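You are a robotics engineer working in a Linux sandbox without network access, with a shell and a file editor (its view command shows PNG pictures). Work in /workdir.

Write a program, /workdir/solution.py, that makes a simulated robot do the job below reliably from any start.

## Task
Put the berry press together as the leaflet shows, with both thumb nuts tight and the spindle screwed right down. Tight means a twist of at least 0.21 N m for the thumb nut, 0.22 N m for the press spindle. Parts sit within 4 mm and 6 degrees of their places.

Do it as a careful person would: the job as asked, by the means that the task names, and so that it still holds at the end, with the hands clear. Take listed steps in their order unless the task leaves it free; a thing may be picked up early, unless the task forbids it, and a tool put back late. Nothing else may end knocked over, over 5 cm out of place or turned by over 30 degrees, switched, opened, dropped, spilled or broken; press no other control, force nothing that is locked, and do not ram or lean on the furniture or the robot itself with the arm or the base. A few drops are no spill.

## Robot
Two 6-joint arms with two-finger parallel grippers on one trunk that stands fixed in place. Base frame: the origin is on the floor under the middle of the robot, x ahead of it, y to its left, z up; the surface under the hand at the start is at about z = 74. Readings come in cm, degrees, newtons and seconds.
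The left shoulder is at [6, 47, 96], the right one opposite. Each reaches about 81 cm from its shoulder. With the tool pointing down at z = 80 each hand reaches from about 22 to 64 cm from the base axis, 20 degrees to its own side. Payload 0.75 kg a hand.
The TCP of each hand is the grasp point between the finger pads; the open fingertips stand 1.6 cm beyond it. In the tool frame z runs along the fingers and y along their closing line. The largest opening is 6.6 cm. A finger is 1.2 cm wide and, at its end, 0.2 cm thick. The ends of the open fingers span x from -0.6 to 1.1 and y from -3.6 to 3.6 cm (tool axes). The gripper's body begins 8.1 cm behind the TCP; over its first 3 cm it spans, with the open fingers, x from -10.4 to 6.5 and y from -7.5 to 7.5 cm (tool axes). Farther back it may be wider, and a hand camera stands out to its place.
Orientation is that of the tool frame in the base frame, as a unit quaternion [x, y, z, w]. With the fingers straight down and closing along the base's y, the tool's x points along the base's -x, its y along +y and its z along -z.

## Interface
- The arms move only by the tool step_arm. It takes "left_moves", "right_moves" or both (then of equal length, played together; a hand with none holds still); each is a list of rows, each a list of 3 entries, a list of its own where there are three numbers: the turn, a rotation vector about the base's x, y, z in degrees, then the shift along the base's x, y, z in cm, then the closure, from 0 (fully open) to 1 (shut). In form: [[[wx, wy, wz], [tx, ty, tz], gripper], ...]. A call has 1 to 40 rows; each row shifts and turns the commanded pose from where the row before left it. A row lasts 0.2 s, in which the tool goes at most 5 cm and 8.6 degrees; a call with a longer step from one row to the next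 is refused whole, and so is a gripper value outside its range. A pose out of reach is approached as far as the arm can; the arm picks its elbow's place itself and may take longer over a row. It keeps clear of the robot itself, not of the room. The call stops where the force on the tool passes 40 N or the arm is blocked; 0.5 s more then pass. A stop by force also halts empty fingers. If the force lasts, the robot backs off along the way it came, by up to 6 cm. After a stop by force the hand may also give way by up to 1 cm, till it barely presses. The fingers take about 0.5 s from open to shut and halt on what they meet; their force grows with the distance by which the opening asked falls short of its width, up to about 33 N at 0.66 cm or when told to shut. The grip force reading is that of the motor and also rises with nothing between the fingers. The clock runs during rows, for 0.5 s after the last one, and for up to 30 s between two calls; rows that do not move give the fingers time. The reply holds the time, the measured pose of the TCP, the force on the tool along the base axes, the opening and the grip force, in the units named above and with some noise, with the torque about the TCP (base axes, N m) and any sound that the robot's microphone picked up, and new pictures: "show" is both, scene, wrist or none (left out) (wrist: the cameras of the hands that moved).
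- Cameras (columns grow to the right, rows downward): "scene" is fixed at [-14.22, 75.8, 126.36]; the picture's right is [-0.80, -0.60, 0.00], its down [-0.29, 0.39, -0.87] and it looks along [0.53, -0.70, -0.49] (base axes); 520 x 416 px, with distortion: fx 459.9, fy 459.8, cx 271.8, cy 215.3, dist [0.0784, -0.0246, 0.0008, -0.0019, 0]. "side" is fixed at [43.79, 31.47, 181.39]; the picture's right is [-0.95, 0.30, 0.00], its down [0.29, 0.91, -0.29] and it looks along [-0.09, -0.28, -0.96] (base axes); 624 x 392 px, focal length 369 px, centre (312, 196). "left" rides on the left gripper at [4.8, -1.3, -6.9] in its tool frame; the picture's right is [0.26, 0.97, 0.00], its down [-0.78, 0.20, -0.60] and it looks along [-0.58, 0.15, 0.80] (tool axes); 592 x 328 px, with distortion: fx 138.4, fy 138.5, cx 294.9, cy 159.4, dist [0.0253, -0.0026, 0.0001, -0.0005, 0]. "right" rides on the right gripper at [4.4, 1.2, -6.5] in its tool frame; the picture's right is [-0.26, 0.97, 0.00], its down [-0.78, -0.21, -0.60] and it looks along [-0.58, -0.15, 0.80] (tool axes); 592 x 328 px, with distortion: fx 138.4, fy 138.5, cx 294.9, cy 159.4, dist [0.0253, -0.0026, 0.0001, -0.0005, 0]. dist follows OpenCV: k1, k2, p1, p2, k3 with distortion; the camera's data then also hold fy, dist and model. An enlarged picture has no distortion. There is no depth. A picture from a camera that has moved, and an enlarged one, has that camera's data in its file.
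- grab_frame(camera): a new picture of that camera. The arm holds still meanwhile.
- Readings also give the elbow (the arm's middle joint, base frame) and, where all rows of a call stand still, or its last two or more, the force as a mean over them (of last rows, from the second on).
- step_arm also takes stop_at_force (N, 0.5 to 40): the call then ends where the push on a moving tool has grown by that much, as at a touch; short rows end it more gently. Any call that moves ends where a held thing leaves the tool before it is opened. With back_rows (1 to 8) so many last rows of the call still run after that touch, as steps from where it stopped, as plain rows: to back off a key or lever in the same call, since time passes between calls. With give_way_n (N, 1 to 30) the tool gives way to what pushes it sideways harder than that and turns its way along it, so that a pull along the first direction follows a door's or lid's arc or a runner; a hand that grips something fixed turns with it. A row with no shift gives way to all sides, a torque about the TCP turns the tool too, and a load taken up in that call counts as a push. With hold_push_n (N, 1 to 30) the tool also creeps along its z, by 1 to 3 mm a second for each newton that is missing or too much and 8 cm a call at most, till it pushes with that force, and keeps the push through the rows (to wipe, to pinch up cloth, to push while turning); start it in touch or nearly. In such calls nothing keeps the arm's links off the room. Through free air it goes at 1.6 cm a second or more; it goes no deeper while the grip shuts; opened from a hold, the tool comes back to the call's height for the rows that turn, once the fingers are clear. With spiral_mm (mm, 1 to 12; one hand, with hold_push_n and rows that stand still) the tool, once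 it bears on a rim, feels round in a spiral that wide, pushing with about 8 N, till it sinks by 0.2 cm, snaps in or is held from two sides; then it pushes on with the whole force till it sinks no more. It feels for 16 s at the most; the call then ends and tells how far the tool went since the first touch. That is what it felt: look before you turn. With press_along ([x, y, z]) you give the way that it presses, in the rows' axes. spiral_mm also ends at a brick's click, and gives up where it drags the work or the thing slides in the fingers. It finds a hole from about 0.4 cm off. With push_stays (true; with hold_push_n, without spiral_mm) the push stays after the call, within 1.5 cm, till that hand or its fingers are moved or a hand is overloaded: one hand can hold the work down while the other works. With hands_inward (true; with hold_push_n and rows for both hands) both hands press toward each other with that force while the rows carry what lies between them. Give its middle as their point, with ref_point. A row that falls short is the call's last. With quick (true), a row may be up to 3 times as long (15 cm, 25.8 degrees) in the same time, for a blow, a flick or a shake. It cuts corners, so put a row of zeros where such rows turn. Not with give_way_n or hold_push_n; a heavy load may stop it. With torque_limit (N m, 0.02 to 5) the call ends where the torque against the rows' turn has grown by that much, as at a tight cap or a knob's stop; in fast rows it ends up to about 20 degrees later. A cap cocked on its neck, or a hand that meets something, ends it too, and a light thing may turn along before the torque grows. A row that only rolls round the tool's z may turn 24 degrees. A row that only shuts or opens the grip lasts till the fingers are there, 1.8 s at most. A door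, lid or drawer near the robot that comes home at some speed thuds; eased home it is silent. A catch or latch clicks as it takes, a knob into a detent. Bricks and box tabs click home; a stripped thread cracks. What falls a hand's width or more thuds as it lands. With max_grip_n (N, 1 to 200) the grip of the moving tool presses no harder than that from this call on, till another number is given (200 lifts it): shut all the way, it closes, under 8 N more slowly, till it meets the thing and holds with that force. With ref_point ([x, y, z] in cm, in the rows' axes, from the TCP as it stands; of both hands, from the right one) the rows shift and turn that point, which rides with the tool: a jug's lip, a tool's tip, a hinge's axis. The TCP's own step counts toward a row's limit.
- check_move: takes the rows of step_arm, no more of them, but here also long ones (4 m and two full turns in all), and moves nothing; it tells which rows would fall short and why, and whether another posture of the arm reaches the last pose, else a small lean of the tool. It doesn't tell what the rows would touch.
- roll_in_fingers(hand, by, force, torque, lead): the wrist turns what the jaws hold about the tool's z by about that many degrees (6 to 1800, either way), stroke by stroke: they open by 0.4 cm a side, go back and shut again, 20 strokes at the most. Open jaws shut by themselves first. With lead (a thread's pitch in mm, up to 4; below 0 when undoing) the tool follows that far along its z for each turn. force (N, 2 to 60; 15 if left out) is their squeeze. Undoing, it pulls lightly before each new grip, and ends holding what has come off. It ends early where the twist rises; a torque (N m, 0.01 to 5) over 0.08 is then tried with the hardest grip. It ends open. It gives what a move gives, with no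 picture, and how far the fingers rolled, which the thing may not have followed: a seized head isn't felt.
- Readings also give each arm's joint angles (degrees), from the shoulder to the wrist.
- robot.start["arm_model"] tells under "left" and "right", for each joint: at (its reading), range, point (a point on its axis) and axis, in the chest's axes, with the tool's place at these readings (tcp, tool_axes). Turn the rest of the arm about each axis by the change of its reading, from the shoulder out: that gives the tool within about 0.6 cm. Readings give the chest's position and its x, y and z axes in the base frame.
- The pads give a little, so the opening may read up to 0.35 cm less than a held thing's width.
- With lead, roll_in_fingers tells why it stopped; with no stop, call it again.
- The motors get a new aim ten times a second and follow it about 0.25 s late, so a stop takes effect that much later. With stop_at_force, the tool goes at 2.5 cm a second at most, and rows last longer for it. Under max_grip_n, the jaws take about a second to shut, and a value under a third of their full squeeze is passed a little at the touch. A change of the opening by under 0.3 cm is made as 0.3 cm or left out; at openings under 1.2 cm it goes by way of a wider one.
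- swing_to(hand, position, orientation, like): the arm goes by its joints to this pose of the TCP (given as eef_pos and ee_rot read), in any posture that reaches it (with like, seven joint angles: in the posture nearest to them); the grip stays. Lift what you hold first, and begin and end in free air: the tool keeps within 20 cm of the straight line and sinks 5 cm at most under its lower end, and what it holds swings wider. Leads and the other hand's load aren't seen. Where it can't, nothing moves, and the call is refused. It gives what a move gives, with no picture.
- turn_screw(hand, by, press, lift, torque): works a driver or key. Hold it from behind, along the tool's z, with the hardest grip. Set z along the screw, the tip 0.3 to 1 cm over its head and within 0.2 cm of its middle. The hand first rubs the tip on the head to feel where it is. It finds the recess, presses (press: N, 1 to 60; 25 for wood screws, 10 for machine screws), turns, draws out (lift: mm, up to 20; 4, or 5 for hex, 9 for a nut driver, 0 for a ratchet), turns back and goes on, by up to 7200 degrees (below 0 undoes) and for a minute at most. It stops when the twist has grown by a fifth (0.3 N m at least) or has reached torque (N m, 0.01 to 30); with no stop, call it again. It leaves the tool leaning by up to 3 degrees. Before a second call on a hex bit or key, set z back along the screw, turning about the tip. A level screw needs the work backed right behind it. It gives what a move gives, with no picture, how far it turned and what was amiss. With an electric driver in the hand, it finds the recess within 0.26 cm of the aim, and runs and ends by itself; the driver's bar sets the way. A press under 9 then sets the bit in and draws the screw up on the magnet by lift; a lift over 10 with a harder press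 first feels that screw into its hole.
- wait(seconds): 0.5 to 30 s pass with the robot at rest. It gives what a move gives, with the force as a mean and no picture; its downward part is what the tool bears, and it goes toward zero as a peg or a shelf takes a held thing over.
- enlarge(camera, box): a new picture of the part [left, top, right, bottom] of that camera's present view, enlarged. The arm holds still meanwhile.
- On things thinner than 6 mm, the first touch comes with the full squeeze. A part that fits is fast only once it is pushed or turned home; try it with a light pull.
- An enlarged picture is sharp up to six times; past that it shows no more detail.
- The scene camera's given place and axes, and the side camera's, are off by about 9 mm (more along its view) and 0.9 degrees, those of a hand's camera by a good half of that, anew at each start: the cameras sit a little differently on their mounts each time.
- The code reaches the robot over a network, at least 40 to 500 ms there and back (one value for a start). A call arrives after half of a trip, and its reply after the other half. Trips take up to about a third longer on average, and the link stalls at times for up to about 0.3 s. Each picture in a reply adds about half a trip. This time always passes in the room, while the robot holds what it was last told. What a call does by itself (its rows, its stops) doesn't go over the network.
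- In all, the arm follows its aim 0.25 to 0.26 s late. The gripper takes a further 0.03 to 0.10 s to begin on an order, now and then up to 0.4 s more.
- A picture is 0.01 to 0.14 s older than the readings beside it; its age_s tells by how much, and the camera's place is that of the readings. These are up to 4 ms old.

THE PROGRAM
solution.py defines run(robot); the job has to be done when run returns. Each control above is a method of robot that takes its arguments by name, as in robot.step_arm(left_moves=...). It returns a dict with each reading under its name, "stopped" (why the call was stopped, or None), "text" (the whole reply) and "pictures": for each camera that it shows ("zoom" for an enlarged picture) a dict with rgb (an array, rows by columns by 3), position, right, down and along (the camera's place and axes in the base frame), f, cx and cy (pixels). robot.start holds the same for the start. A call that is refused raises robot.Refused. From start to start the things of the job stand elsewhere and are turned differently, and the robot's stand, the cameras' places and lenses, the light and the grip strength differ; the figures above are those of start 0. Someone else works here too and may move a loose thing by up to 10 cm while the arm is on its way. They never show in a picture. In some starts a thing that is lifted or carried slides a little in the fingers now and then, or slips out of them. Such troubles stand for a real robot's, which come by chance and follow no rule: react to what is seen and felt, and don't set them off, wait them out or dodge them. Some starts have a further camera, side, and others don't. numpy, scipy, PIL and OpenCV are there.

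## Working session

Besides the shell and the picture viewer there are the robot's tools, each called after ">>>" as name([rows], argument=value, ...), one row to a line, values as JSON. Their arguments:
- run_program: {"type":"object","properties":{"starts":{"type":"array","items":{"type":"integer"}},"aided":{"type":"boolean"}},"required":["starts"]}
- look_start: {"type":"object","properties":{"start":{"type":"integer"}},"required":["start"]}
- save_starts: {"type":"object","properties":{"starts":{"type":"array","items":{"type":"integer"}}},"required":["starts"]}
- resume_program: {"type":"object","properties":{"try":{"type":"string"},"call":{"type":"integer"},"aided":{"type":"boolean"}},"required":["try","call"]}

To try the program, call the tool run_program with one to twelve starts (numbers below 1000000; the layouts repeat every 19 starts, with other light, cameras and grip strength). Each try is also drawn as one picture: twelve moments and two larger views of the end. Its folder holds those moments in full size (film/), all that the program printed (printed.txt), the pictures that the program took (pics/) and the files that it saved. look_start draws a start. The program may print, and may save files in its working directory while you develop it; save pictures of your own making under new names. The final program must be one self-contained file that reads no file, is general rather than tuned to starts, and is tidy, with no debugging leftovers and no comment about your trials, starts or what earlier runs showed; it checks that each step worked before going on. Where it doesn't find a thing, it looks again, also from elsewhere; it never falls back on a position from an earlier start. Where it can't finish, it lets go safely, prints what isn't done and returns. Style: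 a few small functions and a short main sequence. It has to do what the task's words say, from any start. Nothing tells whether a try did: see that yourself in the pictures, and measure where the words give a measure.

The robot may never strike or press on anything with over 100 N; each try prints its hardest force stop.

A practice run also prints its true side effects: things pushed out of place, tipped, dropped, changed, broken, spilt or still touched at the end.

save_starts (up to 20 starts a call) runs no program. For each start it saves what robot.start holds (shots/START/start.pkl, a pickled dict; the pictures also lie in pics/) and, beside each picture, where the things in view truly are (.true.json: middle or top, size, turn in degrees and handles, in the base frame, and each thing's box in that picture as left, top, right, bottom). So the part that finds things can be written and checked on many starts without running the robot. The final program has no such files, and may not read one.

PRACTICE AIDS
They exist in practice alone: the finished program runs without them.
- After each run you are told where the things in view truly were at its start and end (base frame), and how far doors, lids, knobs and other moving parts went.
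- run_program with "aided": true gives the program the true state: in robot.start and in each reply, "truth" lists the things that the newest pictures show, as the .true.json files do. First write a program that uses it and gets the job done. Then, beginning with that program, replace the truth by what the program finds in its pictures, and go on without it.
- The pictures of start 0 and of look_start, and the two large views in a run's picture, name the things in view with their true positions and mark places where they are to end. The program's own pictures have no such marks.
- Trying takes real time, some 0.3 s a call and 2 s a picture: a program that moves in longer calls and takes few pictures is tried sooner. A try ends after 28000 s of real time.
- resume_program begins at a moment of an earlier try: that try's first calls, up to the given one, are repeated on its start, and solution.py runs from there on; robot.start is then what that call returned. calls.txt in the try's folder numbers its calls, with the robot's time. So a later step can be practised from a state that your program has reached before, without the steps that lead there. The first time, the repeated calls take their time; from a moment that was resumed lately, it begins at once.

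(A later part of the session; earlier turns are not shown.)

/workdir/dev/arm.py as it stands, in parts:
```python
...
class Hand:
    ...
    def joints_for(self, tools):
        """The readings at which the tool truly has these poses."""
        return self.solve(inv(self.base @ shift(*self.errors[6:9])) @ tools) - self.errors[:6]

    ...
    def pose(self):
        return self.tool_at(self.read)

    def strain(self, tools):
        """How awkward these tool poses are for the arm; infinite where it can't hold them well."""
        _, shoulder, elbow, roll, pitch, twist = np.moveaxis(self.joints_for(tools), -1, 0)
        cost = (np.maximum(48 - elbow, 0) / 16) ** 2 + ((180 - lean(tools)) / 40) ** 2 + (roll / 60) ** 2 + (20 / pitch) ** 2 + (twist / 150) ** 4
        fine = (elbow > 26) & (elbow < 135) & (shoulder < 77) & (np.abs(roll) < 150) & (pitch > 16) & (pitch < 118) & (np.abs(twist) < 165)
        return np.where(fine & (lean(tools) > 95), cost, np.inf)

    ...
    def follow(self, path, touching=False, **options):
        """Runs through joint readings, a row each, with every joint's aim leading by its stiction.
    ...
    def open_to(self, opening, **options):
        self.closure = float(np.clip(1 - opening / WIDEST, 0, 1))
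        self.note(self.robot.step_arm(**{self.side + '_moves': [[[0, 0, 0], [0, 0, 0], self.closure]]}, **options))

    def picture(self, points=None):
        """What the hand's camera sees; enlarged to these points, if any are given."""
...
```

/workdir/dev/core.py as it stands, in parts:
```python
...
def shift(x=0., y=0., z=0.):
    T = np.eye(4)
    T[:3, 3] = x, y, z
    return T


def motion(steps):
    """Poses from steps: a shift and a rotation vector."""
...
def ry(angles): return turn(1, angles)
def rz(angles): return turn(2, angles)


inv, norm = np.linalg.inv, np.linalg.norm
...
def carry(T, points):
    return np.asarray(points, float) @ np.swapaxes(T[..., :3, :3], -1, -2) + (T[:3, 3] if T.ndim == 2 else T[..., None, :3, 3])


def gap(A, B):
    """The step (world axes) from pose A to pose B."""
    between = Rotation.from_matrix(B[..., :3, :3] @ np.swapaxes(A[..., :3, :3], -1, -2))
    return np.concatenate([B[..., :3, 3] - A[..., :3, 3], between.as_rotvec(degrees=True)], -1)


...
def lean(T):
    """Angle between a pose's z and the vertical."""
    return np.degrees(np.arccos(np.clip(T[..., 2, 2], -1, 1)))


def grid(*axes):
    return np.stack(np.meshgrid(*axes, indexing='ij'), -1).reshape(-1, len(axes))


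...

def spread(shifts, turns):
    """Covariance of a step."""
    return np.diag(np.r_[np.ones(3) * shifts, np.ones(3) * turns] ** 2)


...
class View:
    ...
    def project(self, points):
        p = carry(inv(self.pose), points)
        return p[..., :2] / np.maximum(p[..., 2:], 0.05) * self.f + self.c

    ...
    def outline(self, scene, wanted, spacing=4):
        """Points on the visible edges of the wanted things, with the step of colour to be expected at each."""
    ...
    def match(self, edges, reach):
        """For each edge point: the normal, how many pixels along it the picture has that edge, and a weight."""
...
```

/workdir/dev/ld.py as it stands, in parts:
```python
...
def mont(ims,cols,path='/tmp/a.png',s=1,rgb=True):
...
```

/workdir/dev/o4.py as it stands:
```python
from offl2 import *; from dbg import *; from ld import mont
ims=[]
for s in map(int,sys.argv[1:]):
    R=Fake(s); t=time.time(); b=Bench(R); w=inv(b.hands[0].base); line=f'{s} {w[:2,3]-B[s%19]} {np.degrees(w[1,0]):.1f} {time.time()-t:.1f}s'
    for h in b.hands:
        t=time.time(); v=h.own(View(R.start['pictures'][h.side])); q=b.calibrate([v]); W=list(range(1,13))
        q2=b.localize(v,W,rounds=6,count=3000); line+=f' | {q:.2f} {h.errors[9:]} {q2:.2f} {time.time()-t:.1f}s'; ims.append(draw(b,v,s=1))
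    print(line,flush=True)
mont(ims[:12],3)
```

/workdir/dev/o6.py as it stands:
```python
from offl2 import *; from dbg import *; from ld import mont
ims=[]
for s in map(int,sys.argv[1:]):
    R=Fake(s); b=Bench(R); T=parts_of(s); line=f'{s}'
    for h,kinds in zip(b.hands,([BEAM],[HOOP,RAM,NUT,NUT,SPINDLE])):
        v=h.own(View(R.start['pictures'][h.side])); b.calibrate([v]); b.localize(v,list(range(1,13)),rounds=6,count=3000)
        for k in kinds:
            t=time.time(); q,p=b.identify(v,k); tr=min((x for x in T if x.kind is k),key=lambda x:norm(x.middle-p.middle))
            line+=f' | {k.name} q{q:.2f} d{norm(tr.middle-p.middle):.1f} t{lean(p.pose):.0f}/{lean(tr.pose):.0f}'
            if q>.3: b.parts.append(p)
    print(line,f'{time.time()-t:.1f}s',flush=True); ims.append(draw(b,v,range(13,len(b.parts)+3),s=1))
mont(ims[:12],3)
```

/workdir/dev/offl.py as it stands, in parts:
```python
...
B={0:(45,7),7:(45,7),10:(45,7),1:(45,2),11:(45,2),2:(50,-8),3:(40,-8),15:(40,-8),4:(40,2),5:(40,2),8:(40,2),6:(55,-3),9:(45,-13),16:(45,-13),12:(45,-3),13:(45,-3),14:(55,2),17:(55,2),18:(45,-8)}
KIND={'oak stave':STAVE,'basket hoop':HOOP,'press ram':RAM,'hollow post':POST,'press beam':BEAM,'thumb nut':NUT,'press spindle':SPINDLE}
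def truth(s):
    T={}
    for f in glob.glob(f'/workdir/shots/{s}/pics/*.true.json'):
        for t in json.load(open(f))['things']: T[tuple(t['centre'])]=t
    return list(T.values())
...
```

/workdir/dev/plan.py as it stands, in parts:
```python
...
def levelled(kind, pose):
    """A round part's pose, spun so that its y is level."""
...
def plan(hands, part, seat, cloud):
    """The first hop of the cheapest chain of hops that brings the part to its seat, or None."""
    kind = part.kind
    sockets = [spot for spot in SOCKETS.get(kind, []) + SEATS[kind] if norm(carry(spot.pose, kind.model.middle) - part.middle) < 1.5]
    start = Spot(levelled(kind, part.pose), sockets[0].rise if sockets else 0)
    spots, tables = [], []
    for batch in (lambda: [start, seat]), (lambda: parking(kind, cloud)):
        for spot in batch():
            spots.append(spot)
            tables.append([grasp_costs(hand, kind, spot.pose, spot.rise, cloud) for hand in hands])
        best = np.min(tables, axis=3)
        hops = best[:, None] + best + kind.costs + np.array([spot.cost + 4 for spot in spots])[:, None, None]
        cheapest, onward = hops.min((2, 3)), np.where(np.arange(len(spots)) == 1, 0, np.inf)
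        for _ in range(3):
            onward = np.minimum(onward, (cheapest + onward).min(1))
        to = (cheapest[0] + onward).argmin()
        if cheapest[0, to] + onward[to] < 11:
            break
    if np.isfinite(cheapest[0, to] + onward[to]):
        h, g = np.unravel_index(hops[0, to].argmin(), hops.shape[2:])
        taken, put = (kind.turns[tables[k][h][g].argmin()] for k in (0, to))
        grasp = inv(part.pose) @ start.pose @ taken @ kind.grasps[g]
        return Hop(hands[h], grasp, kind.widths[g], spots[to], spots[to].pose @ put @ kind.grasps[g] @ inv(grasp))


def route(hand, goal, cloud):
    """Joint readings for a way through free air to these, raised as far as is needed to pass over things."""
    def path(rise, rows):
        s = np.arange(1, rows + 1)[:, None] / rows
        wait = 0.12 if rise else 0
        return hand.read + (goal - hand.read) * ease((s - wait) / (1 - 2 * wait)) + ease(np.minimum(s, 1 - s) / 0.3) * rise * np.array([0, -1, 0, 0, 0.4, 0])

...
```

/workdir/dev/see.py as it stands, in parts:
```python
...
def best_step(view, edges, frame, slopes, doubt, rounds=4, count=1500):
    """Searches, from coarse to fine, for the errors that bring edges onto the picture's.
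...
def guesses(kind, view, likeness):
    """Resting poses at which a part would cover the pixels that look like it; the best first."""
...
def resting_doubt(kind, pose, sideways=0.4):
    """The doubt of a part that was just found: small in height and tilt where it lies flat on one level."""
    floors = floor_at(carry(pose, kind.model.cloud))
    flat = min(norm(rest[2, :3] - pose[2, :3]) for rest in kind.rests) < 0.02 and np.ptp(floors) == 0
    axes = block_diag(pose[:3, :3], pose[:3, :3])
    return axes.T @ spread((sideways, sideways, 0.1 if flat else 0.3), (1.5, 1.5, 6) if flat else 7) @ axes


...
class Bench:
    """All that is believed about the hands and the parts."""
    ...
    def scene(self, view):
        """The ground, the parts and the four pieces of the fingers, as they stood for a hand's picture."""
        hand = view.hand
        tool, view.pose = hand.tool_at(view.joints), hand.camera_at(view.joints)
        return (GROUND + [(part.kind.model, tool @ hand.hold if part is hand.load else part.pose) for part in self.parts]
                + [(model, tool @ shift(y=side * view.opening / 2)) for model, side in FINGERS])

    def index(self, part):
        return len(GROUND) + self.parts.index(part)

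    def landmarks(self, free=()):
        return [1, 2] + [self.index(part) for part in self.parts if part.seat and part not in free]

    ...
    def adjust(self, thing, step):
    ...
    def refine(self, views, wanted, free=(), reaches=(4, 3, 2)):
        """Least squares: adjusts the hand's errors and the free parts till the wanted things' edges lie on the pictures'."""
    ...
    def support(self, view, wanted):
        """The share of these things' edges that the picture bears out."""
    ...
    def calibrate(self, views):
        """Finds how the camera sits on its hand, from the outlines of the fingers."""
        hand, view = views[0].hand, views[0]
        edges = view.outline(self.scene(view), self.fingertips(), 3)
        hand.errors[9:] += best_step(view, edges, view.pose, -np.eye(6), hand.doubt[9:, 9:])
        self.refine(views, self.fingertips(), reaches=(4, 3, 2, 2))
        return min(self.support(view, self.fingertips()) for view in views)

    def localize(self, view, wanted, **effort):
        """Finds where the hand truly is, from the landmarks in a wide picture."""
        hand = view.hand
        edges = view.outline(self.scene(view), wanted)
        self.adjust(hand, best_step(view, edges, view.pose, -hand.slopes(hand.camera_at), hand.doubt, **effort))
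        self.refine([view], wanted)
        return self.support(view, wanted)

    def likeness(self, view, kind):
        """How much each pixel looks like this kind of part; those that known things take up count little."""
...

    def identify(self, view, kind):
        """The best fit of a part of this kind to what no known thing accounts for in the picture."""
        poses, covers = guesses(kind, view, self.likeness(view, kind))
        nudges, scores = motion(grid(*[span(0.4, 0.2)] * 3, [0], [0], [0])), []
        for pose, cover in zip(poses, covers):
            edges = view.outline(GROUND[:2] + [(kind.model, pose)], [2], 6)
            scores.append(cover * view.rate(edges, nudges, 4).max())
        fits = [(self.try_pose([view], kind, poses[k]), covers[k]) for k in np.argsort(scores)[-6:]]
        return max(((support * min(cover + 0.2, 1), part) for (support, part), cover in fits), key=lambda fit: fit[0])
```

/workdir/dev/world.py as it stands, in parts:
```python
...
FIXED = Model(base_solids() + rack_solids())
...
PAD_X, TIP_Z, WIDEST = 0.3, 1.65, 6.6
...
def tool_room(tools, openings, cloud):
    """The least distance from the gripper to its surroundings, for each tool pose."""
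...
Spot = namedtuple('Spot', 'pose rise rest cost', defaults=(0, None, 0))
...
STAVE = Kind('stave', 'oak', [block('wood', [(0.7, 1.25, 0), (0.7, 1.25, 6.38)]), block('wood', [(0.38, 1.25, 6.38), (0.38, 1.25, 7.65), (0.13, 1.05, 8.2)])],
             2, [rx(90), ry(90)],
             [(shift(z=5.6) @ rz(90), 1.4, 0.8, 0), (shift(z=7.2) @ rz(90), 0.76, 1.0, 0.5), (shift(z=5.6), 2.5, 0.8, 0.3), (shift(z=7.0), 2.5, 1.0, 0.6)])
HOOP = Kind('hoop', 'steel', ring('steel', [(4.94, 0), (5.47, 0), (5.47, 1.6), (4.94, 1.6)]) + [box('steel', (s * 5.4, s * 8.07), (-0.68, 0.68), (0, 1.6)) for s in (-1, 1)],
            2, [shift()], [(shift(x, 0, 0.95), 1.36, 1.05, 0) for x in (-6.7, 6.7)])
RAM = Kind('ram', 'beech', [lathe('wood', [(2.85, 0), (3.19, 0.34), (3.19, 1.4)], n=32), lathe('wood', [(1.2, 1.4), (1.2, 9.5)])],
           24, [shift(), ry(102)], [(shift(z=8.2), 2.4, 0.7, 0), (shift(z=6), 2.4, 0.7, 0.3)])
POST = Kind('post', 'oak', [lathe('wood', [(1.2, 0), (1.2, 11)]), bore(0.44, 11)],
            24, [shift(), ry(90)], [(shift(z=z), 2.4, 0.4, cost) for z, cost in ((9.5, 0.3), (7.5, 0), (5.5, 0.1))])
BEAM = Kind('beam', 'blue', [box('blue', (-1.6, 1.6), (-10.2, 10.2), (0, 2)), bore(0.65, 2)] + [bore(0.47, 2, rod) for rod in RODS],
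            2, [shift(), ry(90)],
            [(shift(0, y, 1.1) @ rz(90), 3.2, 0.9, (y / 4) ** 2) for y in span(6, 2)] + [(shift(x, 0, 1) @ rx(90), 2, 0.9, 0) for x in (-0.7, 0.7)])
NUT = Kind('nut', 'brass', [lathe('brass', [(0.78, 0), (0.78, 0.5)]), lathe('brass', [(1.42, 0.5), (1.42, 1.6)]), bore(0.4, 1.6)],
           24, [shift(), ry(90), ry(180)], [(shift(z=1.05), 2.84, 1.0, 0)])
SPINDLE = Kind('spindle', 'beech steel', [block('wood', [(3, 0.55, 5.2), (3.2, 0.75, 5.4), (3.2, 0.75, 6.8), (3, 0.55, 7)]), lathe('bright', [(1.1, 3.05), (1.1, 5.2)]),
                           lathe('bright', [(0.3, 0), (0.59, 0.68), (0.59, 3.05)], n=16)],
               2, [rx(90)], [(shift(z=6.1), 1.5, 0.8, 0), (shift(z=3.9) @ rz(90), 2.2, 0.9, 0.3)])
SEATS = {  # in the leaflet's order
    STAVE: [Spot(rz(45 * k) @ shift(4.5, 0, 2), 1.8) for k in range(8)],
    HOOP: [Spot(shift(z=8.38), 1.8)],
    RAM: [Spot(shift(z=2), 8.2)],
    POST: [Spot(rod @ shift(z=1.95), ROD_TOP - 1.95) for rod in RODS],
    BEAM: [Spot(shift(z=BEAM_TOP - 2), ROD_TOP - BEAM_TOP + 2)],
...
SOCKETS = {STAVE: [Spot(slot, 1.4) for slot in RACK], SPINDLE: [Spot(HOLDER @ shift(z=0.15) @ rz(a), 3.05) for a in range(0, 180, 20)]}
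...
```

```bash
cd /workdir/dev
python - <<'E'
s=open('core.py').read()
s=s.replace('''def spread(shifts, turns):
    """Covariance of a step."""
    return np.diag(np.r_[np.ones(3) * shifts, np.ones(3) * turns] ** 2)
''','''def spread(shifts, turns, frame=shift()):
    """Covariance of a step with these deviations along and about a frame's axes."""
    change = gap(shift(), frame @ motion(np.eye(6) / 100) @ inv(frame)).T * 100
    return change * np.r_[np.ones(3) * shifts, np.ones(3) * turns] ** 2 @ change.T
''')
open('core.py','w').write(s)
s=open('see.py').read()
s=s.replace('''    axes = block_diag(pose[:3, :3], pose[:3, :3])
    return axes.T @ spread((sideways, sideways, 0.1 if flat else 0.3), (1.5, 1.5, 6) if flat else 7) @ axes
''','''    return spread((sideways, sideways, 0.1 if flat else 0.3), (1.5, 1.5, 6) if flat else 7, inv(pose) @ shift(*carry(pose, kind.model.middle)))
''')
s=s.replace('''        return [1, 2] + [self.index(part) for part in self.parts if part.seat and part not in free]''','''        """The board, what is fixed to it and the parts that can't be pushed about."""
        held = [hand.load for hand in self.hands]
        return [1, 2] + [self.index(part) for part in self.parts if part.socket() and part not in (*free, *held)]''')
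s+='''
    def cloud(self, *without):
        """Points on all that stands in the way, with the front edge of the robot's own platform."""
        platform = carry(self.hands[0].base, grid([18], np.arange(-60, 60, 1.), [77.5, 83.5]))
        return np.vstack([FIXED.cloud, platform] + [carry(part.pose, part.kind.model.cloud) for part in self.parts if part not in without])

    def look(self, hand, part=None, also=np.zeros((0, 3))):
        """Corrects the hand and one part from a wide and an enlarged picture; tells how well the part is borne out."""
        free = [part] if part else []
        views = [hand.picture()]
        self.localize(views[0], self.landmarks(free), rounds=3, count=600)
        if part:
            views.append(hand.picture(np.vstack([part.corners, also])))
            edges = views[1].outline(self.scene(views[1]), [self.index(part)])
            self.adjust(part, best_step(views[1], edges, part.pose, np.eye(6), part.doubt, 3, 600))
            self.refine(views, self.landmarks(free) + [self.index(part)], free)
        return self.support(views[-1], [self.index(part)] if part else self.landmarks())

    def search(self, hand, kinds):
        """Looks for a part of each of these kinds that isn't known yet."""
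        wide = hand.picture()
        self.localize(wide, self.landmarks())
        for kind in kinds:
            poses, covers = guesses(kind, wide, self.likeness(wide, kind))
            if covers[0] > 0.55:
                close = hand.picture(carry(poses[0], 1.3 * (kind.model.corners - kind.model.middle) + kind.model.middle))
                self.refine([wide, close], self.landmarks(), reaches=[2])
                quality, part = self.identify(close, kind)
                if quality > 0.5:
                    self.parts.append(part)
'''
open('see.py','w').write(s)
s=open('world.py').read()
s+='''
    def socket(self):
        """The seat or socket that the part stands in, if any."""
        spots = SEATS[self.kind] + SOCKETS.get(self.kind, [])
        return next((spot for spot in spots if norm(carry(spot.pose, self.kind.model.middle) - self.middle) < 1.5 and lean(self.pose) < 20), None)
'''
open('world.py','w').write(s)
s=open('plan.py').read()
s=s.replace('''    sockets = [spot for spot in SOCKETS.get(kind, []) + SEATS[kind] if norm(carry(spot.pose, kind.model.middle) - part.middle) < 1.5]
    start = Spot(levelled(kind, part.pose), sockets[0].rise if sockets else 0)
''','''    start = Spot(levelled(kind, part.pose), part.socket().rise if part.socket() else 0)
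''')
s+='''

def viewpoint(hand, target, distance, cloud, slant=0):
    """Joint readings at which the hand's camera has the target in clear view, about `slant` degrees from above."""
    way, tilt, roll, extra = grid(np.arange(0, 360, 15), np.arange(0, 76, 7.5), np.arange(0, 360, 30), [0, 4, 8, 14]).T
    tools = shift(*target) @ rz(way) @ ry(180 - tilt) @ rz(roll) @ motion(np.outer(distance + extra, [0, 0, -1, 0, 0, 0])) @ ry(8) @ shift(*-hand.mount[:3, 3])
    costs = hand.strain(tools) + ((tilt - slant) / 20) ** 2 + extra / 4 + (norm(hand.joints_for(tools) - hand.read, axis=1) / 120) ** 2
    order = np.argsort(costs)[:min(300, np.isfinite(costs).sum())]
    free = order[tool_room(tools[order], WIDEST, cloud) > 3]
    return hand.joints_for(tools[free[0]]) if len(free) else None
'''
open('plan.py','w').write(s)
E
cat > act.py <<'E'
from see import *


# ------------------------------------------------------------------ handling

def travel(bench, hand, joints):
    hand.follow(route(hand, joints, bench.cloud(hand.load)))


def park(bench, hand):
    travel(bench, hand, np.array([0, -5, 90, 0, 80, 0.]))


def take_turn(bench, hand):
    """Gets the other hand out of the way."""
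    other, = (h for h in bench.hands if h is not hand)
    if norm(other.read - [0, -5, 90, 0, 80, 0]) > 10:
        park(bench, other)


def get_bearings(bench, hand):
    """Calibrates the hand's camera on its fingers and finds the board from there."""
    views = [hand.picture()]
    bench.calibrate(views)
    for opening in (1.5, 3.5):
        hand.open_to(opening)
        views.append(hand.picture(carry(hand.pose, grid([-1, 1.5], [-2.5, 2.5], [-3, 2]))))
    bench.calibrate(views)
    hand.open_to(WIDEST)
    return bench.localize(hand.picture(), bench.landmarks(), rounds=6, count=3000)


def missing(bench):
    return [kind for kind in (HOOP, BEAM, RAM, POST, STAVE, SPINDLE, NUT) for _ in range(len(SEATS[kind]) - sum(part.kind is kind for part in bench.parts))]


def survey(bench, targets):
    """Looks from one place after another till all parts are known."""
    for target in targets:
        if missing(bench):
            hand = min(bench.hands, key=lambda hand: norm(carry(hand.base, hand.shoulder) - target))
            joints = viewpoint(hand, target, 30, bench.cloud())
            if joints is not None:
                take_turn(bench, hand)
                travel(bench, hand, joints)
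                bench.search(hand, missing(bench))
    return not missing(bench)


LOOKOUTS = [(-12, 25, 0), (-13, -25, 0), (4, -30, 0), (-14, -5, 0), (-8, -40, 0), (-8, 40, 0), (5, 25, 0)]
E
cat > lab.py <<'E'
from act import *
import pickle,time,os,sys,functools,traceback
np.set_printoptions(precision=2,suppress=True,linewidth=220)
KINDS={k.name:k for k in SEATS}; KIND={'oak stave':STAVE,'basket hoop':HOOP,'press ram':RAM,'hollow post':POST,'press beam':BEAM,'thumb nut':NUT,'press spindle':SPINDLE}
BASES={0:(45,7),7:(45,7),10:(45,7),1:(45,2),11:(45,2),2:(50,-8),3:(40,-8),15:(40,-8),4:(40,2),5:(40,2),8:(40,2),6:(55,-3),9:(45,-13),16:(45,-13),12:(45,-3),13:(45,-3),14:(55,2),17:(55,2),18:(45,-8)}
class L: n=0; t=0; truth=[]; robot=None; bench=None; k=0; f=None; start=0; last={}
def log(*a):
    if L.f is None: L.f=open('log.txt','a')
    print(f'[{L.n} {L.t:.0f}s]',*a,file=L.f,flush=True)
class Rec:
    def __init__(s,robot):
        s.r=robot; s.start=robot.start; s.Refused=robot.Refused; L.robot=s; L.truth=robot.start.get('truth',[])
        L.start=int(os.getcwd().split('start')[-1])
    def __getattr__(s,n):
        f=getattr(s.r,n)
        def g(**k):
            r=f(**k); L.n+=1; L.t=r.get('t',L.t); L.truth=r.get('truth') or L.truth
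            if 't' in r: L.last=r
            if r.get('stopped'): log('STOPPED',r['stopped'])
            for line in r.get('text','').split('\n'):
                if 'sound' in line.lower() or 'heard' in line.lower(): log('SOUND',line)
            return r
        return g
def true_of(part):
    T=L.truth['things'] if isinstance(L.truth,dict) else L.truth
    c=[(np.array(t['centre'])-[*BASES[L.start%19],75.2]-part.middle,t) for t in T if KIND.get(t['name']) is part.kind and 'centre' in t]
    if not c: return ''
    d,t=min(c,key=lambda x:norm(x[0])); return f"true-est {d} tilt {t['tilt']}"
class Pk(pickle.Pickler):
    def persistent_id(s,o):
        if isinstance(o,Kind): return ('kind',o.name)
        if o is L.robot and o is not None: return ('robot',)
        if isinstance(o,Spot):
            for k,v in SEATS.items():
                for i,x in enumerate(v):
                    if x is o: return ('seat',k.name,i)
class Up(pickle.Unpickler):
    def persistent_load(s,p): return KINDS[p[1]] if p[0]=='kind' else L.robot if p[0]=='robot' else SEATS[KINDS[p[1]]][p[2]]
    def find_class(s,m,n): return globals()[n] if n in globals() and not m.startswith(('numpy','scipy')) else super().find_class(m,n)
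class Box: pass
def dump(o,name):
    mod=sys.modules.setdefault(Bench.__module__,Box())
    for c in (Bench,Hand,Part,View,Spot,Hop,Edges): setattr(mod,c.__name__,c)
    with open(name,'wb') as f: Pk(f).dump(o)
def load(name): return Up(open(name,'rb')).load()
def checkpoint(bench,*more): dump((L.n,bench,*more),f'ck{L.n}.pkl'); log('CHECKPOINT')
def draw(bench,view,wanted=None,s=1):
    sc=bench.scene(view); e=view.outline(sc,wanted if wanted is not None else range(1,len(sc)-2),4)
    im=cv2.resize(np.clip(view.rgb,0,255).astype(np.uint8),None,fx=s,fy=s,interpolation=cv2.INTER_CUBIC)
    if len(e.point):
        _,miss,w=view.match(e,4)
        for p,m,ww in zip((view.project(e.point)+.5)*s-.5,miss,w):
            cv2.circle(im,(int(round(p[0])),int(round(p[1]))),1 if s>1 or view.f[0]>200 else 0,(0,255,0) if abs(m)<max(1.2,view.f[0]/250) and ww>.3 else (255,0,0),-1)
    return im
def wrap(owner,name,after=None,before=None):
    f=globals()[name] if owner is None else getattr(owner,name)
    @functools.wraps(f)
    def g(*a,**k):
        pre=before(*a,**k) if before else None
        r=f(*a,**k)
        if after: after(r,pre,*a,**k)
        return r
    if owner is None: globals()[name]=g
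    else: setattr(owner,name,g)
SEEN=[]
def snap(bench,tag=''):
    os.makedirs('ov',exist_ok=True)
    if SEEN:
        im=np.hstack([draw(bench,v) for v in SEEN[-2:]]); cv2.putText(im,f'{L.n} {tag}',(5,322),0,.5,(255,255,0),1)
        cv2.imwrite(f'ov/{L.n:04d}.jpg',im[...,::-1])
    SEEN.clear()
def slim(v):
    import copy
    w=copy.copy(v); w.maps={}; w.rgb=np.clip(v.rgb+.5,0,255).astype(np.uint8); return w
def keep(bench,views,*more):
    os.makedirs('st',exist_ok=True); lens=[h.lens for h in bench.hands]
    for h in bench.hands: h.lens=slim(h.lens); h.lens.rgb=None; h.lens.valid=None
    dump((bench,[slim(v) for v in views],*more),f'st/{L.n:04d}.pkl')
    for h,l in zip(bench.hands,lens): h.lens=l
def restore(name):
    b,views,*more=load(name)
    for v in views: v.rgb=v.rgb.astype(np.float32)
    return (b,views,*more)
def instrument():
    wrap(Hand,'picture',lambda r,pre,*a,**k:SEEN.append(r))
    def looked(r,pre,b,hand,part=None,*a,**k):
        log(f'look {hand.side[0]} q{r:.2f} hand',gap(pre[0],hand.pose),*([part.kind.name,gap(pre[1],part.pose),'at',part.middle,f'lean {lean(part.pose):.1f}',true_of(part)] if part else []))
        snap(b,f'q{r:.2f}')
    wrap(Bench,'look',looked,lambda b,hand,part=None,*a,**k:(hand.pose,part.pose if part else None))
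    def ident(r,pre,b,view,kind):
        log(f'identify {kind.name} q{r[0]:.2f}',r[1].middle,f'lean {lean(r[1].pose):.0f}',true_of(r[1])); keep(b,SEEN[:1]+[view],kind)
        b.parts.append(r[1]); os.makedirs('ov',exist_ok=True); cv2.imwrite(f'ov/{L.n:04d}i.jpg',draw(b,view,[b.index(r[1])])[...,::-1]); b.parts.pop()
    wrap(Bench,'identify',ident)
    wrap(Bench,'search',lambda r,pre,b,*a:(SEEN.__setitem__(slice(1,None),[]),snap(b,'search')))
    wrap(None,'get_bearings',lambda r,pre,b,h:(log(f'bearings q{r:.2f}',h.errors),snap(b)))
E
cat > e2.py <<'E'
def run(robot):
    instrument(); bench=Bench(Rec(robot))
    for hand in bench.hands: get_bearings(bench,hand)
    print(survey(bench,LOOKOUTS),[k.name for k in missing(bench)],L.n,L.t); checkpoint(bench)
E
cd .. && ./build.sh core.py world.py arm.py plan.py see.py act.py lab.py e2.py && python -c "import solution" && rm -rf __pycache__; head -c 600 shots/0/pics/000_left.true.json
```

```text
{"time_s": 0.0, "things": [{"name": "oak stave", "centre": [37.5, 24.0, 79.3], "size": [1.4, 2.5, 8.2], "yaw": -90.0, "tilt": 0, "foot_top_z": [75.2, 83.4], "box": [296, 94, 305, 116]}, {"name": "oak stave", "centre": [37.5, 29.5, 79.3], "size": [1.4, 2.5, 8.2], "yaw": -90.0, "tilt": 0, "foot_top_z": [75.2, 83.4], "box": [319, 99, 332, 121]}, {"name": "oak stave", "centre": [37.5, 35.0, 79.3], "size": [1.4, 2.5, 8.2], "yaw": -90.0, "tilt": 0, "foot_top_z": [75.2, 83.4], "box": [342, 104, 359, 126]}, {"name": "oak stave", "centre": [37.5, 40.5, 79.3], "size": [1.4, 2.5, 8.2], "yaw": -90.0, "til
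```

>>> run_program(starts=[1,4,17], aided=true)

```text
start 1: the program ran to its end; ended at 62 s after 44 calls; force stops 0; side effects: none; picture: runs/009_start1/film.png
truly, at the start (base frame, cm): oak stave middle [37.5, 19.0, 79.3], turned -90.0 degrees; oak stave middle [37.5, 24.5, 79.3], turned -90.0 degrees; oak stave middle [37.5, 30.0, 79.3], turned -90.0 degrees; oak stave middle [37.5, 35.5, 79.3], turned -90.0 degrees; oak stave middle [44.5, 19.0, 79.3], turned -90.0 degrees; oak stave middle [44.5, 24.5, 79.3], turned -90.0 degrees; oak stave middle [44.5, 30.0, 79.3], turned -90.0 degrees; oak stave middle [44.5, 35.5, 79.3], turned -90.0 degrees; basket hoop middle [40.5, -18.5, 76.0], turned -90.0 degrees; press ram middle [37.2, -30.8, 79.9], turned 46.0 degrees; press beam middle [30.2, 4.3, 76.2], turned -93.0 degrees; hollow post middle [52.5, 22.0, 80.7], turned -90.0 degrees; hollow post middle [52.5, 30.0, 80.7], turned -90.0 degrees; thumb nut middle [25.0, -12.4, 75.3], turned 88.0 degrees; thumb nut middle [24.6, -30.8, 75.0], turned -88.0 degrees; press spindle middle [46.2, -29.6, 76.3], turned 161.0 degrees
truly, at the end (base frame, cm): oak stave middle [37.5, 19.0, 79.3], turned -90.0 degrees; oak stave middle [37.5, 24.5, 79.3], turned -90.0 degrees; oak stave middle [37.5, 30.0, 79.3], turned -90.0 degrees; oak stave middle [37.5, 35.5, 79.3], turned -90.0 degrees; oak stave middle [44.5, 19.0, 79.3], turned -90.0 degrees; oak stave middle [44.5, 24.5, 79.3], turned -90.0 degrees; oak stave middle [44.5, 30.0, 79.3], turned -90.0 degrees; oak stave middle [44.5, 35.5, 79.3], turned -90.0 degrees; basket hoop middle [40.5, -18.5, 76.0], turned -90.0 degrees; press ram middle [37.2, -30.8, 79.9], turned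 46.0 degrees; press beam middle [30.2, 4.3, 76.2], turned -93.0 degrees; hollow post middle [52.5, 22.0, 80.7], turned -90.0 degrees; hollow post middle [52.5, 30.0, 80.7], turned -90.0 degrees; thumb nut middle [25.0, -12.4, 75.3], turned 88.0 degrees; thumb nut middle [24.6, -30.8, 75.0], turned -88.0 degrees; press spindle middle [46.2, -29.6, 76.3], turned 161.0 degrees
False ['spindle', 'nut'] 44 60.5

start 4: the program ran to its end; ended at 68 s after 51 calls; force stops 0; side effects: none; picture: runs/009_start4/film.png
truly, at the start (base frame, cm): oak stave middle [32.5, 19.0, 79.3], turned -90.0 degrees; oak stave middle [32.5, 24.5, 79.3], turned -90.0 degrees; oak stave middle [32.5, 30.0, 79.3], turned -90.0 degrees; oak stave middle [32.5, 35.5, 79.3], turned -90.0 degrees; oak stave middle [39.5, 19.0, 79.3], turned -90.0 degrees; oak stave middle [39.5, 24.5, 79.3], turned -90.0 degrees; oak stave middle [39.5, 30.0, 79.3], turned -90.0 degrees; oak stave middle [39.5, 35.5, 79.3], turned -90.0 degrees; basket hoop middle [35.5, -18.5, 76.0], turned -90.0 degrees; press ram middle [34.0, -32.8, 79.9], turned -143.0 degrees; press beam middle [22.6, 25.9, 76.2], turned 100.0 degrees; hollow post middle [47.5, 22.0, 80.7], turned -90.0 degrees; hollow post middle [47.5, 30.0, 80.7], turned -90.0 degrees; thumb nut middle [19.7, -15.2, 75.3], turned -91.0 degrees; thumb nut middle [21.1, -30.3, 76.0], turned -13.0 degrees; press spindle middle [45.0, -31.0, 78.9], turned -90.0 degrees
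truly, at the end (base frame, cm): oak stave middle [32.5, 19.0, 79.3], turned -90.0 degrees; oak stave middle [32.5, 24.5, 79.3], turned -90.0 degrees; oak stave middle [32.5, 30.0, 79.3], turned -90.0 degrees; oak stave middle [32.5, 35.5, 79.3], turned -90.0 degrees; oak stave middle [39.5, 19.0, 79.3], turned -90.0 degrees; oak stave middle [39.5, 24.5, 79.3], turned -90.0 degrees; oak stave middle [39.5, 30.0, 79.3], turned -90.0 degrees; oak stave middle [39.5, 35.5, 79.3], turned -90.0 degrees; basket hoop middle [35.5, -18.5, 76.0], turned -90.0 degrees; press ram middle [34.0, -32.8, 79.9], turned -143.0 degrees; press beam middle [22.6, 25.9, 76.2], turned 100.0 degrees; hollow post middle [47.5, 22.0, 80.7], turned -90.0 degrees; hollow post middle [47.5, 30.0, 80.7], turned -90.0 degrees; thumb nut middle [19.7, -15.2, 75.3], turned -91.0 degrees; thumb nut middle [21.1, -30.3, 76.0], turned -13.0 degrees; press spindle middle [45.0, -31.0, 78.9], turned -90.0 degrees
False ['hoop', 'ram', 'spindle', 'nut', 'nut'] 51 65.2

start 17: the program ran to its end; ended at 71 s after 50 calls; force stops 0; side effects: none; picture: runs/009_start17/film.png
truly, at the start (base frame, cm): oak stave middle [47.5, 19.0, 79.3], turned -90.0 degrees; oak stave middle [47.5, 24.5, 79.3], turned -90.0 degrees; oak stave middle [47.5, 30.0, 79.3], turned -90.0 degrees; oak stave middle [47.5, 35.5, 79.3], turned -90.0 degrees; oak stave middle [54.5, 19.0, 79.3], turned -90.0 degrees; oak stave middle [54.5, 24.5, 79.3], turned -90.0 degrees; oak stave middle [54.5, 30.0, 79.3], turned -90.0 degrees; oak stave middle [54.5, 35.5, 79.3], turned -90.0 degrees; basket hoop middle [50.5, -18.5, 76.0], turned -90.0 degrees; press ram middle [41.9, -39.1, 79.5], turned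 -27.0 degrees; press beam middle [33.6, 17.6, 75.6], turned 92.0 degrees; hollow post middle [62.5, 22.0, 80.7], turned -90.0 degrees; hollow post middle [62.5, 30.0, 80.7], turned -90.0 degrees; thumb nut middle [34.9, -18.5, 75.2], turned -136.0 degrees; thumb nut middle [38.9, -28.7, 76.0], turned -99.0 degrees; press spindle middle [60.0, -31.0, 78.9], turned -90.0 degrees
truly, at the end (base frame, cm): oak stave middle [47.5, 19.0, 79.3], turned -90.0 degrees; oak stave middle [47.5, 24.5, 79.3], turned -90.0 degrees; oak stave middle [47.5, 30.0, 79.3], turned -90.0 degrees; oak stave middle [47.5, 35.5, 79.3], turned -90.0 degrees; oak stave middle [54.5, 19.0, 79.3], turned -90.0 degrees; oak stave middle [54.5, 24.5, 79.3], turned -90.0 degrees; oak stave middle [54.5, 30.0, 79.3], turned -90.0 degrees; oak stave middle [54.5, 35.5, 79.3], turned -90.0 degrees; basket hoop middle [50.5, -18.5, 76.0], turned -90.0 degrees; press ram middle [41.9, -39.1, 79.5], turned -27.0 degrees; press beam middle [33.6, 17.6, 75.6], turned 92.0 degrees; hollow post middle [62.5, 22.0, 80.7], turned -90.0 degrees; hollow post middle [62.5, 30.0, 80.7], turned -90.0 degrees; thumb nut middle [34.9, -18.5, 75.2], turned -136.0 degrees; thumb nut middle [38.9, -28.7, 76.0], turned -99.0 degrees; press spindle middle [60.0, -31.0, 78.9], turned -90.0 degrees
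False ['hoop', 'spindle', 'nut'] 50 68.5
```

```bash
cd /workdir && cat > m.sh <<'E'
#!/bin/bash
# m.sh run pattern cols [scale] : montage of overlays
python - "$@" <<'P'
import sys,glob,cv2; sys.path.insert(0,'/workdir/dev'); from ld import mont
fs=[]
for p in sys.argv[2].split(','): fs+=sorted(glob.glob(f'/workdir/runs/{sys.argv[1]}/ov/{p.zfill(4) if p.isdigit() else p}.jpg'))
print([f.split('/')[-1][:-4] for f in fs]); mont([cv2.imread(f) for f in fs],int(sys.argv[3]),rgb=False,s=float(sys.argv[4]) if len(sys.argv)>4 else 1)
P
E
chmod +x m.sh; cat runs/009_start{1,4,17}/log.txt | cut -c1-170; ./m.sh 009_start1 '*' 3
```

```text
[7 5s] bearings q0.48 [ 0.4   0.38 -0.53 -1.97 -0.47 -4.43  0.44 -0.5   0.25 -0.13 -0.17  0.2  -0.1  -0.41  0.1 ]
[14 10s] bearings q0.50 [-1.83 -0.62 -0.19  6.82 -0.54  2.94  0.35 -0.8  -0.13 -0.17 -0.03 -0.37  0.04  0.31  0.42]
[18 16s] identify hoop q0.09 [-25.79  50.6    3.21] lean 61 true-est [ 21.29 -71.1   -2.41] tilt 0
[19 16s] identify beam q0.96 [-14.82   2.28   1.03] lean 0 true-est [ 0.02  0.02 -0.03] tilt 0
[20 16s] identify spindle q0.15 [-26.04  53.21   2.05] lean 100 true-est [ 27.24 -84.81  -0.95] tilt 90
[24 28s] identify hoop q0.90 [ -4.32 -20.55   0.61] lean 1 true-est [-0.18  0.05  0.19] tilt 0
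[25 28s] identify ram q0.86 [ -7.56 -32.97   4.14] lean 1 true-est [-0.24  0.17  0.56] tilt 0
[26 28s] identify spindle q0.14 [ 16.77 -20.24  -0.18] lean 92 true-est [-15.57 -11.36   1.28] tilt 90
[27 28s] identify nut q0.80 [-19.93 -14.57  -0.37] lean 54 true-est [-0.07  0.17  0.47] tilt 53
[28 28s] identify nut q0.47 [-20.17 -32.87  -0.2 ] lean 22 true-est [-0.23  0.07  0.  ] tilt 22
[31 38s] identify spindle q0.14 [16.82 -0.48 -0.07] lean 91 true-est [-15.62 -31.12   1.17] tilt 90
[34 44s] identify spindle q0.19 [16.05 -4.42 -0.56] lean 104 true-est [-14.85 -27.18   1.66] tilt 90
[35 44s] identify nut q0.43 [-19.92 -32.25  -0.3 ] lean 62 true-est [-0.48 -0.55  0.1 ] tilt 22
[38 51s] identify spindle q0.15 [17.11  0.12 -0.18] lean 93 true-est [-15.91 -31.72   1.28] tilt 90
[44 60s] identify spindle q0.24 [16.75 -9.53  0.98] lean 79 true-est [-15.55 -22.07   0.12] tilt 90
[44 60s] CHECKPOINT
[7 5s] bearings q0.46 [ 0.97  0.86 -0.28 -2.97 -0.17  4.08  1.33  0.43  0.09  0.12  0.24 -0.3   0.34 -0.01 -0.48]
[14 9s] bearings q0.08 [ 2.67 -0.76 -1.3   4.73  8.15 -4.68  0.34  2.26  2.39  0.54  0.29  0.85 -0.16  0.37 -0.23]
[18 15s] identify hoop q0.24 [17.32  7.18  2.57] lean 30 true-est [-21.82 -27.68  -1.77] tilt 0
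[19 15s] identify beam q0.67 [-17.35  23.77   0.79] lean 2 true-est [-0.05  0.13  0.21] tilt 0
[20 15s] identify spindle q0.17 [15.46  7.97 -0.33] lean 91 true-est [-10.46 -40.97   4.03] tilt 0
[21 15s] identify nut q0.39 [-20.12 -17.27   0.12] lean 87 true-est [-0.18  0.07 -0.02] tilt 90
[22 15s] identify nut q0.40 [-20.17 -17.26   0.1 ] lean 87 true-est [-0.13  0.06 -0.  ] tilt 90
[26 27s] identify hoop q0.50 [14.64 -0.57  3.6 ] lean 43 true-est [-19.14 -19.93  -2.8 ] tilt 0
[27 27s] identify ram q0.41 [-11.6  -34.15   2.28] lean 135 true-est [ 5.6  -0.65  2.42] tilt 0
[28 27s] identify spindle q0.24 [15.39 -1.53  1.26] lean 54 true-est [-10.39 -31.47   2.44] tilt 0
[31 34s] identify ram q0.37 [ -2.63 -28.79   3.85] lean 94 true-est [-3.37 -6.01  0.85] tilt 0
[32 34s] identify spindle q0.27 [ -2.99 -28.34   3.43] lean 93 true-est [ 7.99 -4.66  0.27] tilt 0
[35 42s] identify hoop q0.19 [16.11  5.44  0.62] lean 15 true-est [-20.61 -25.94   0.18] tilt 0
[36 42s] identify ram q0.27 [-10.04 -40.17   4.68] lean 67 true-est [4.04 5.37 0.02] tilt 0
[37 42s] identify spindle q0.23 [13.1  -5.17  0.85] lean 61 true-est [ -8.1  -27.83   2.85] tilt 0
[40 50s] identify hoop q0.30 [-16.36 -12.14   1.11] lean 12 true-est [11.86 -8.36 -0.31] tilt 0
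[41 50s] identify ram q0.36 [-15.38 -29.82   7.08] lean 15 true-est [ 9.38 -4.98 -2.38] tilt 0
[42 50s] identify spindle q0.19 [-18.56 -28.51   1.82] lean 75 true-est [23.56 -4.49  1.88] tilt 0
[46 59s] identify hoop q0.16 [16.87 22.07  4.32] lean 66 true-est [-21.37 -42.57  -3.52] tilt 0
[47 59s] identify spindle q0.25 [16.4  23.7  -0.17] lean 88 true-est [-11.4  -56.7    3.87] tilt 0
[50 65s] identify hoop q0.21 [16.6  14.22  4.66] lean 42 true-est [-21.1  -34.72  -3.86] tilt 0
[51 65s] identify spindle q0.20 [16.54 23.52 -0.15] lean 92 true-est [-11.54 -56.52   3.85] tilt 0
[51 65s] CHECKPOINT
[7 5s] bearings q0.22 [ 1.67 -1.42 -0.23 -3.67 -1.79  1.68 -0.02  1.82 -0.36 -0.14  0.15  0.76 -0.2  -0.47 -0.32]
[14 9s] bearings q0.29 [-0.78  0.04  2.02 -3.92 -3.55  2.08 -1.04 -1.84 -1.56 -0.5   0.12  0.09  0.21 -0.3   0.77]
[18 16s] identify hoop q0.08 [-28.2   52.2    4.24] lean 30 true-est [ 23.7  -72.7   -3.44] tilt 0
[19 16s] identify spindle q0.05 [-26.65  49.43  -0.05] lean 91 true-est [ 31.65 -82.43   3.75] tilt 0
[23 26s] identify hoop q0.25 [ 17.16 -24.52   0.79] lean 18 true-est [-21.66   4.02   0.01] tilt 0
[24 26s] identify beam q0.52 [-18.66   7.33   1.78] lean 92 true-est [-2.74  8.27 -1.38] tilt 90
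[25 26s] identify ram q0.37 [-13.45 -42.55   3.07] lean 18 true-est [0.35 1.45 1.23] tilt 21
[26 26s] identify spindle q0.23 [ 14.95 -27.79  -0.19] lean 91 true-est [-9.95 -5.21  3.89] tilt 0
[27 26s] identify nut q0.59 [-19.45 -23.86  -1.09] lean 53 true-est [-0.65  3.36  1.09] tilt 52
[30 38s] identify hoop q0.21 [14.78 -9.54  5.28] lean 64 true-est [-19.28 -10.96  -4.48] tilt 0
[31 38s] identify ram q0.34 [-11.15 -42.64   2.96] lean 18 true-est [-1.95  1.54  1.34] tilt 21
[32 38s] identify spindle q0.14 [-12.08 -42.65   0.13] lean 98 true-est [17.08  9.65  3.57] tilt 0
[35 45s] identify hoop q0.39 [ -3.44 -21.78   0.52] lean 6 true-est [-1.06  1.28  0.28] tilt 0
[36 45s] identify ram q0.17 [  7.1  -36.85   2.28] lean 102 true-est [-20.2   -4.25   2.02] tilt 21
[37 45s] identify spindle q0.19 [ 14.32 -23.34   0.53] lean 106 true-est [-9.32 -9.66  3.17] tilt 0
[40 54s] identify hoop q0.11 [-27.85 -44.81   3.29] lean 14 true-est [23.35 24.31 -2.49] tilt 0
[41 54s] identify ram q0.66 [-12.5  -42.4    3.36] lean 5 true-est [-0.6   1.3   0.94] tilt 21
[42 54s] identify spindle q0.22 [ 16.11 -26.31   0.24] lean 63 true-est [-11.11  -6.69   3.46] tilt 0
[43 54s] identify nut q0.13 [-15.5  -33.51   1.66] lean 60 true-est [-0.6   2.81 -0.86] tilt 0
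[49 68s] identify hoop q0.42 [16.34  8.    4.24] lean 48 true-est [-20.84 -28.5   -3.44] tilt 0
[50 68s] identify spindle q0.04 [-22.02  47.32   2.45] lean 93 true-est [ 27.02 -80.32   1.25] tilt 0
[50 68s] CHECKPOINT
['0007', '0014', '0018i', '0019i', '0020', '0020i', '0024i', '0025i', '0026i', '0027i', '0028', '0028i', '0031', '0031i', '0034i', '0035', '0035i', '0038', '0038i', '0041', '0044', '0044i']
```

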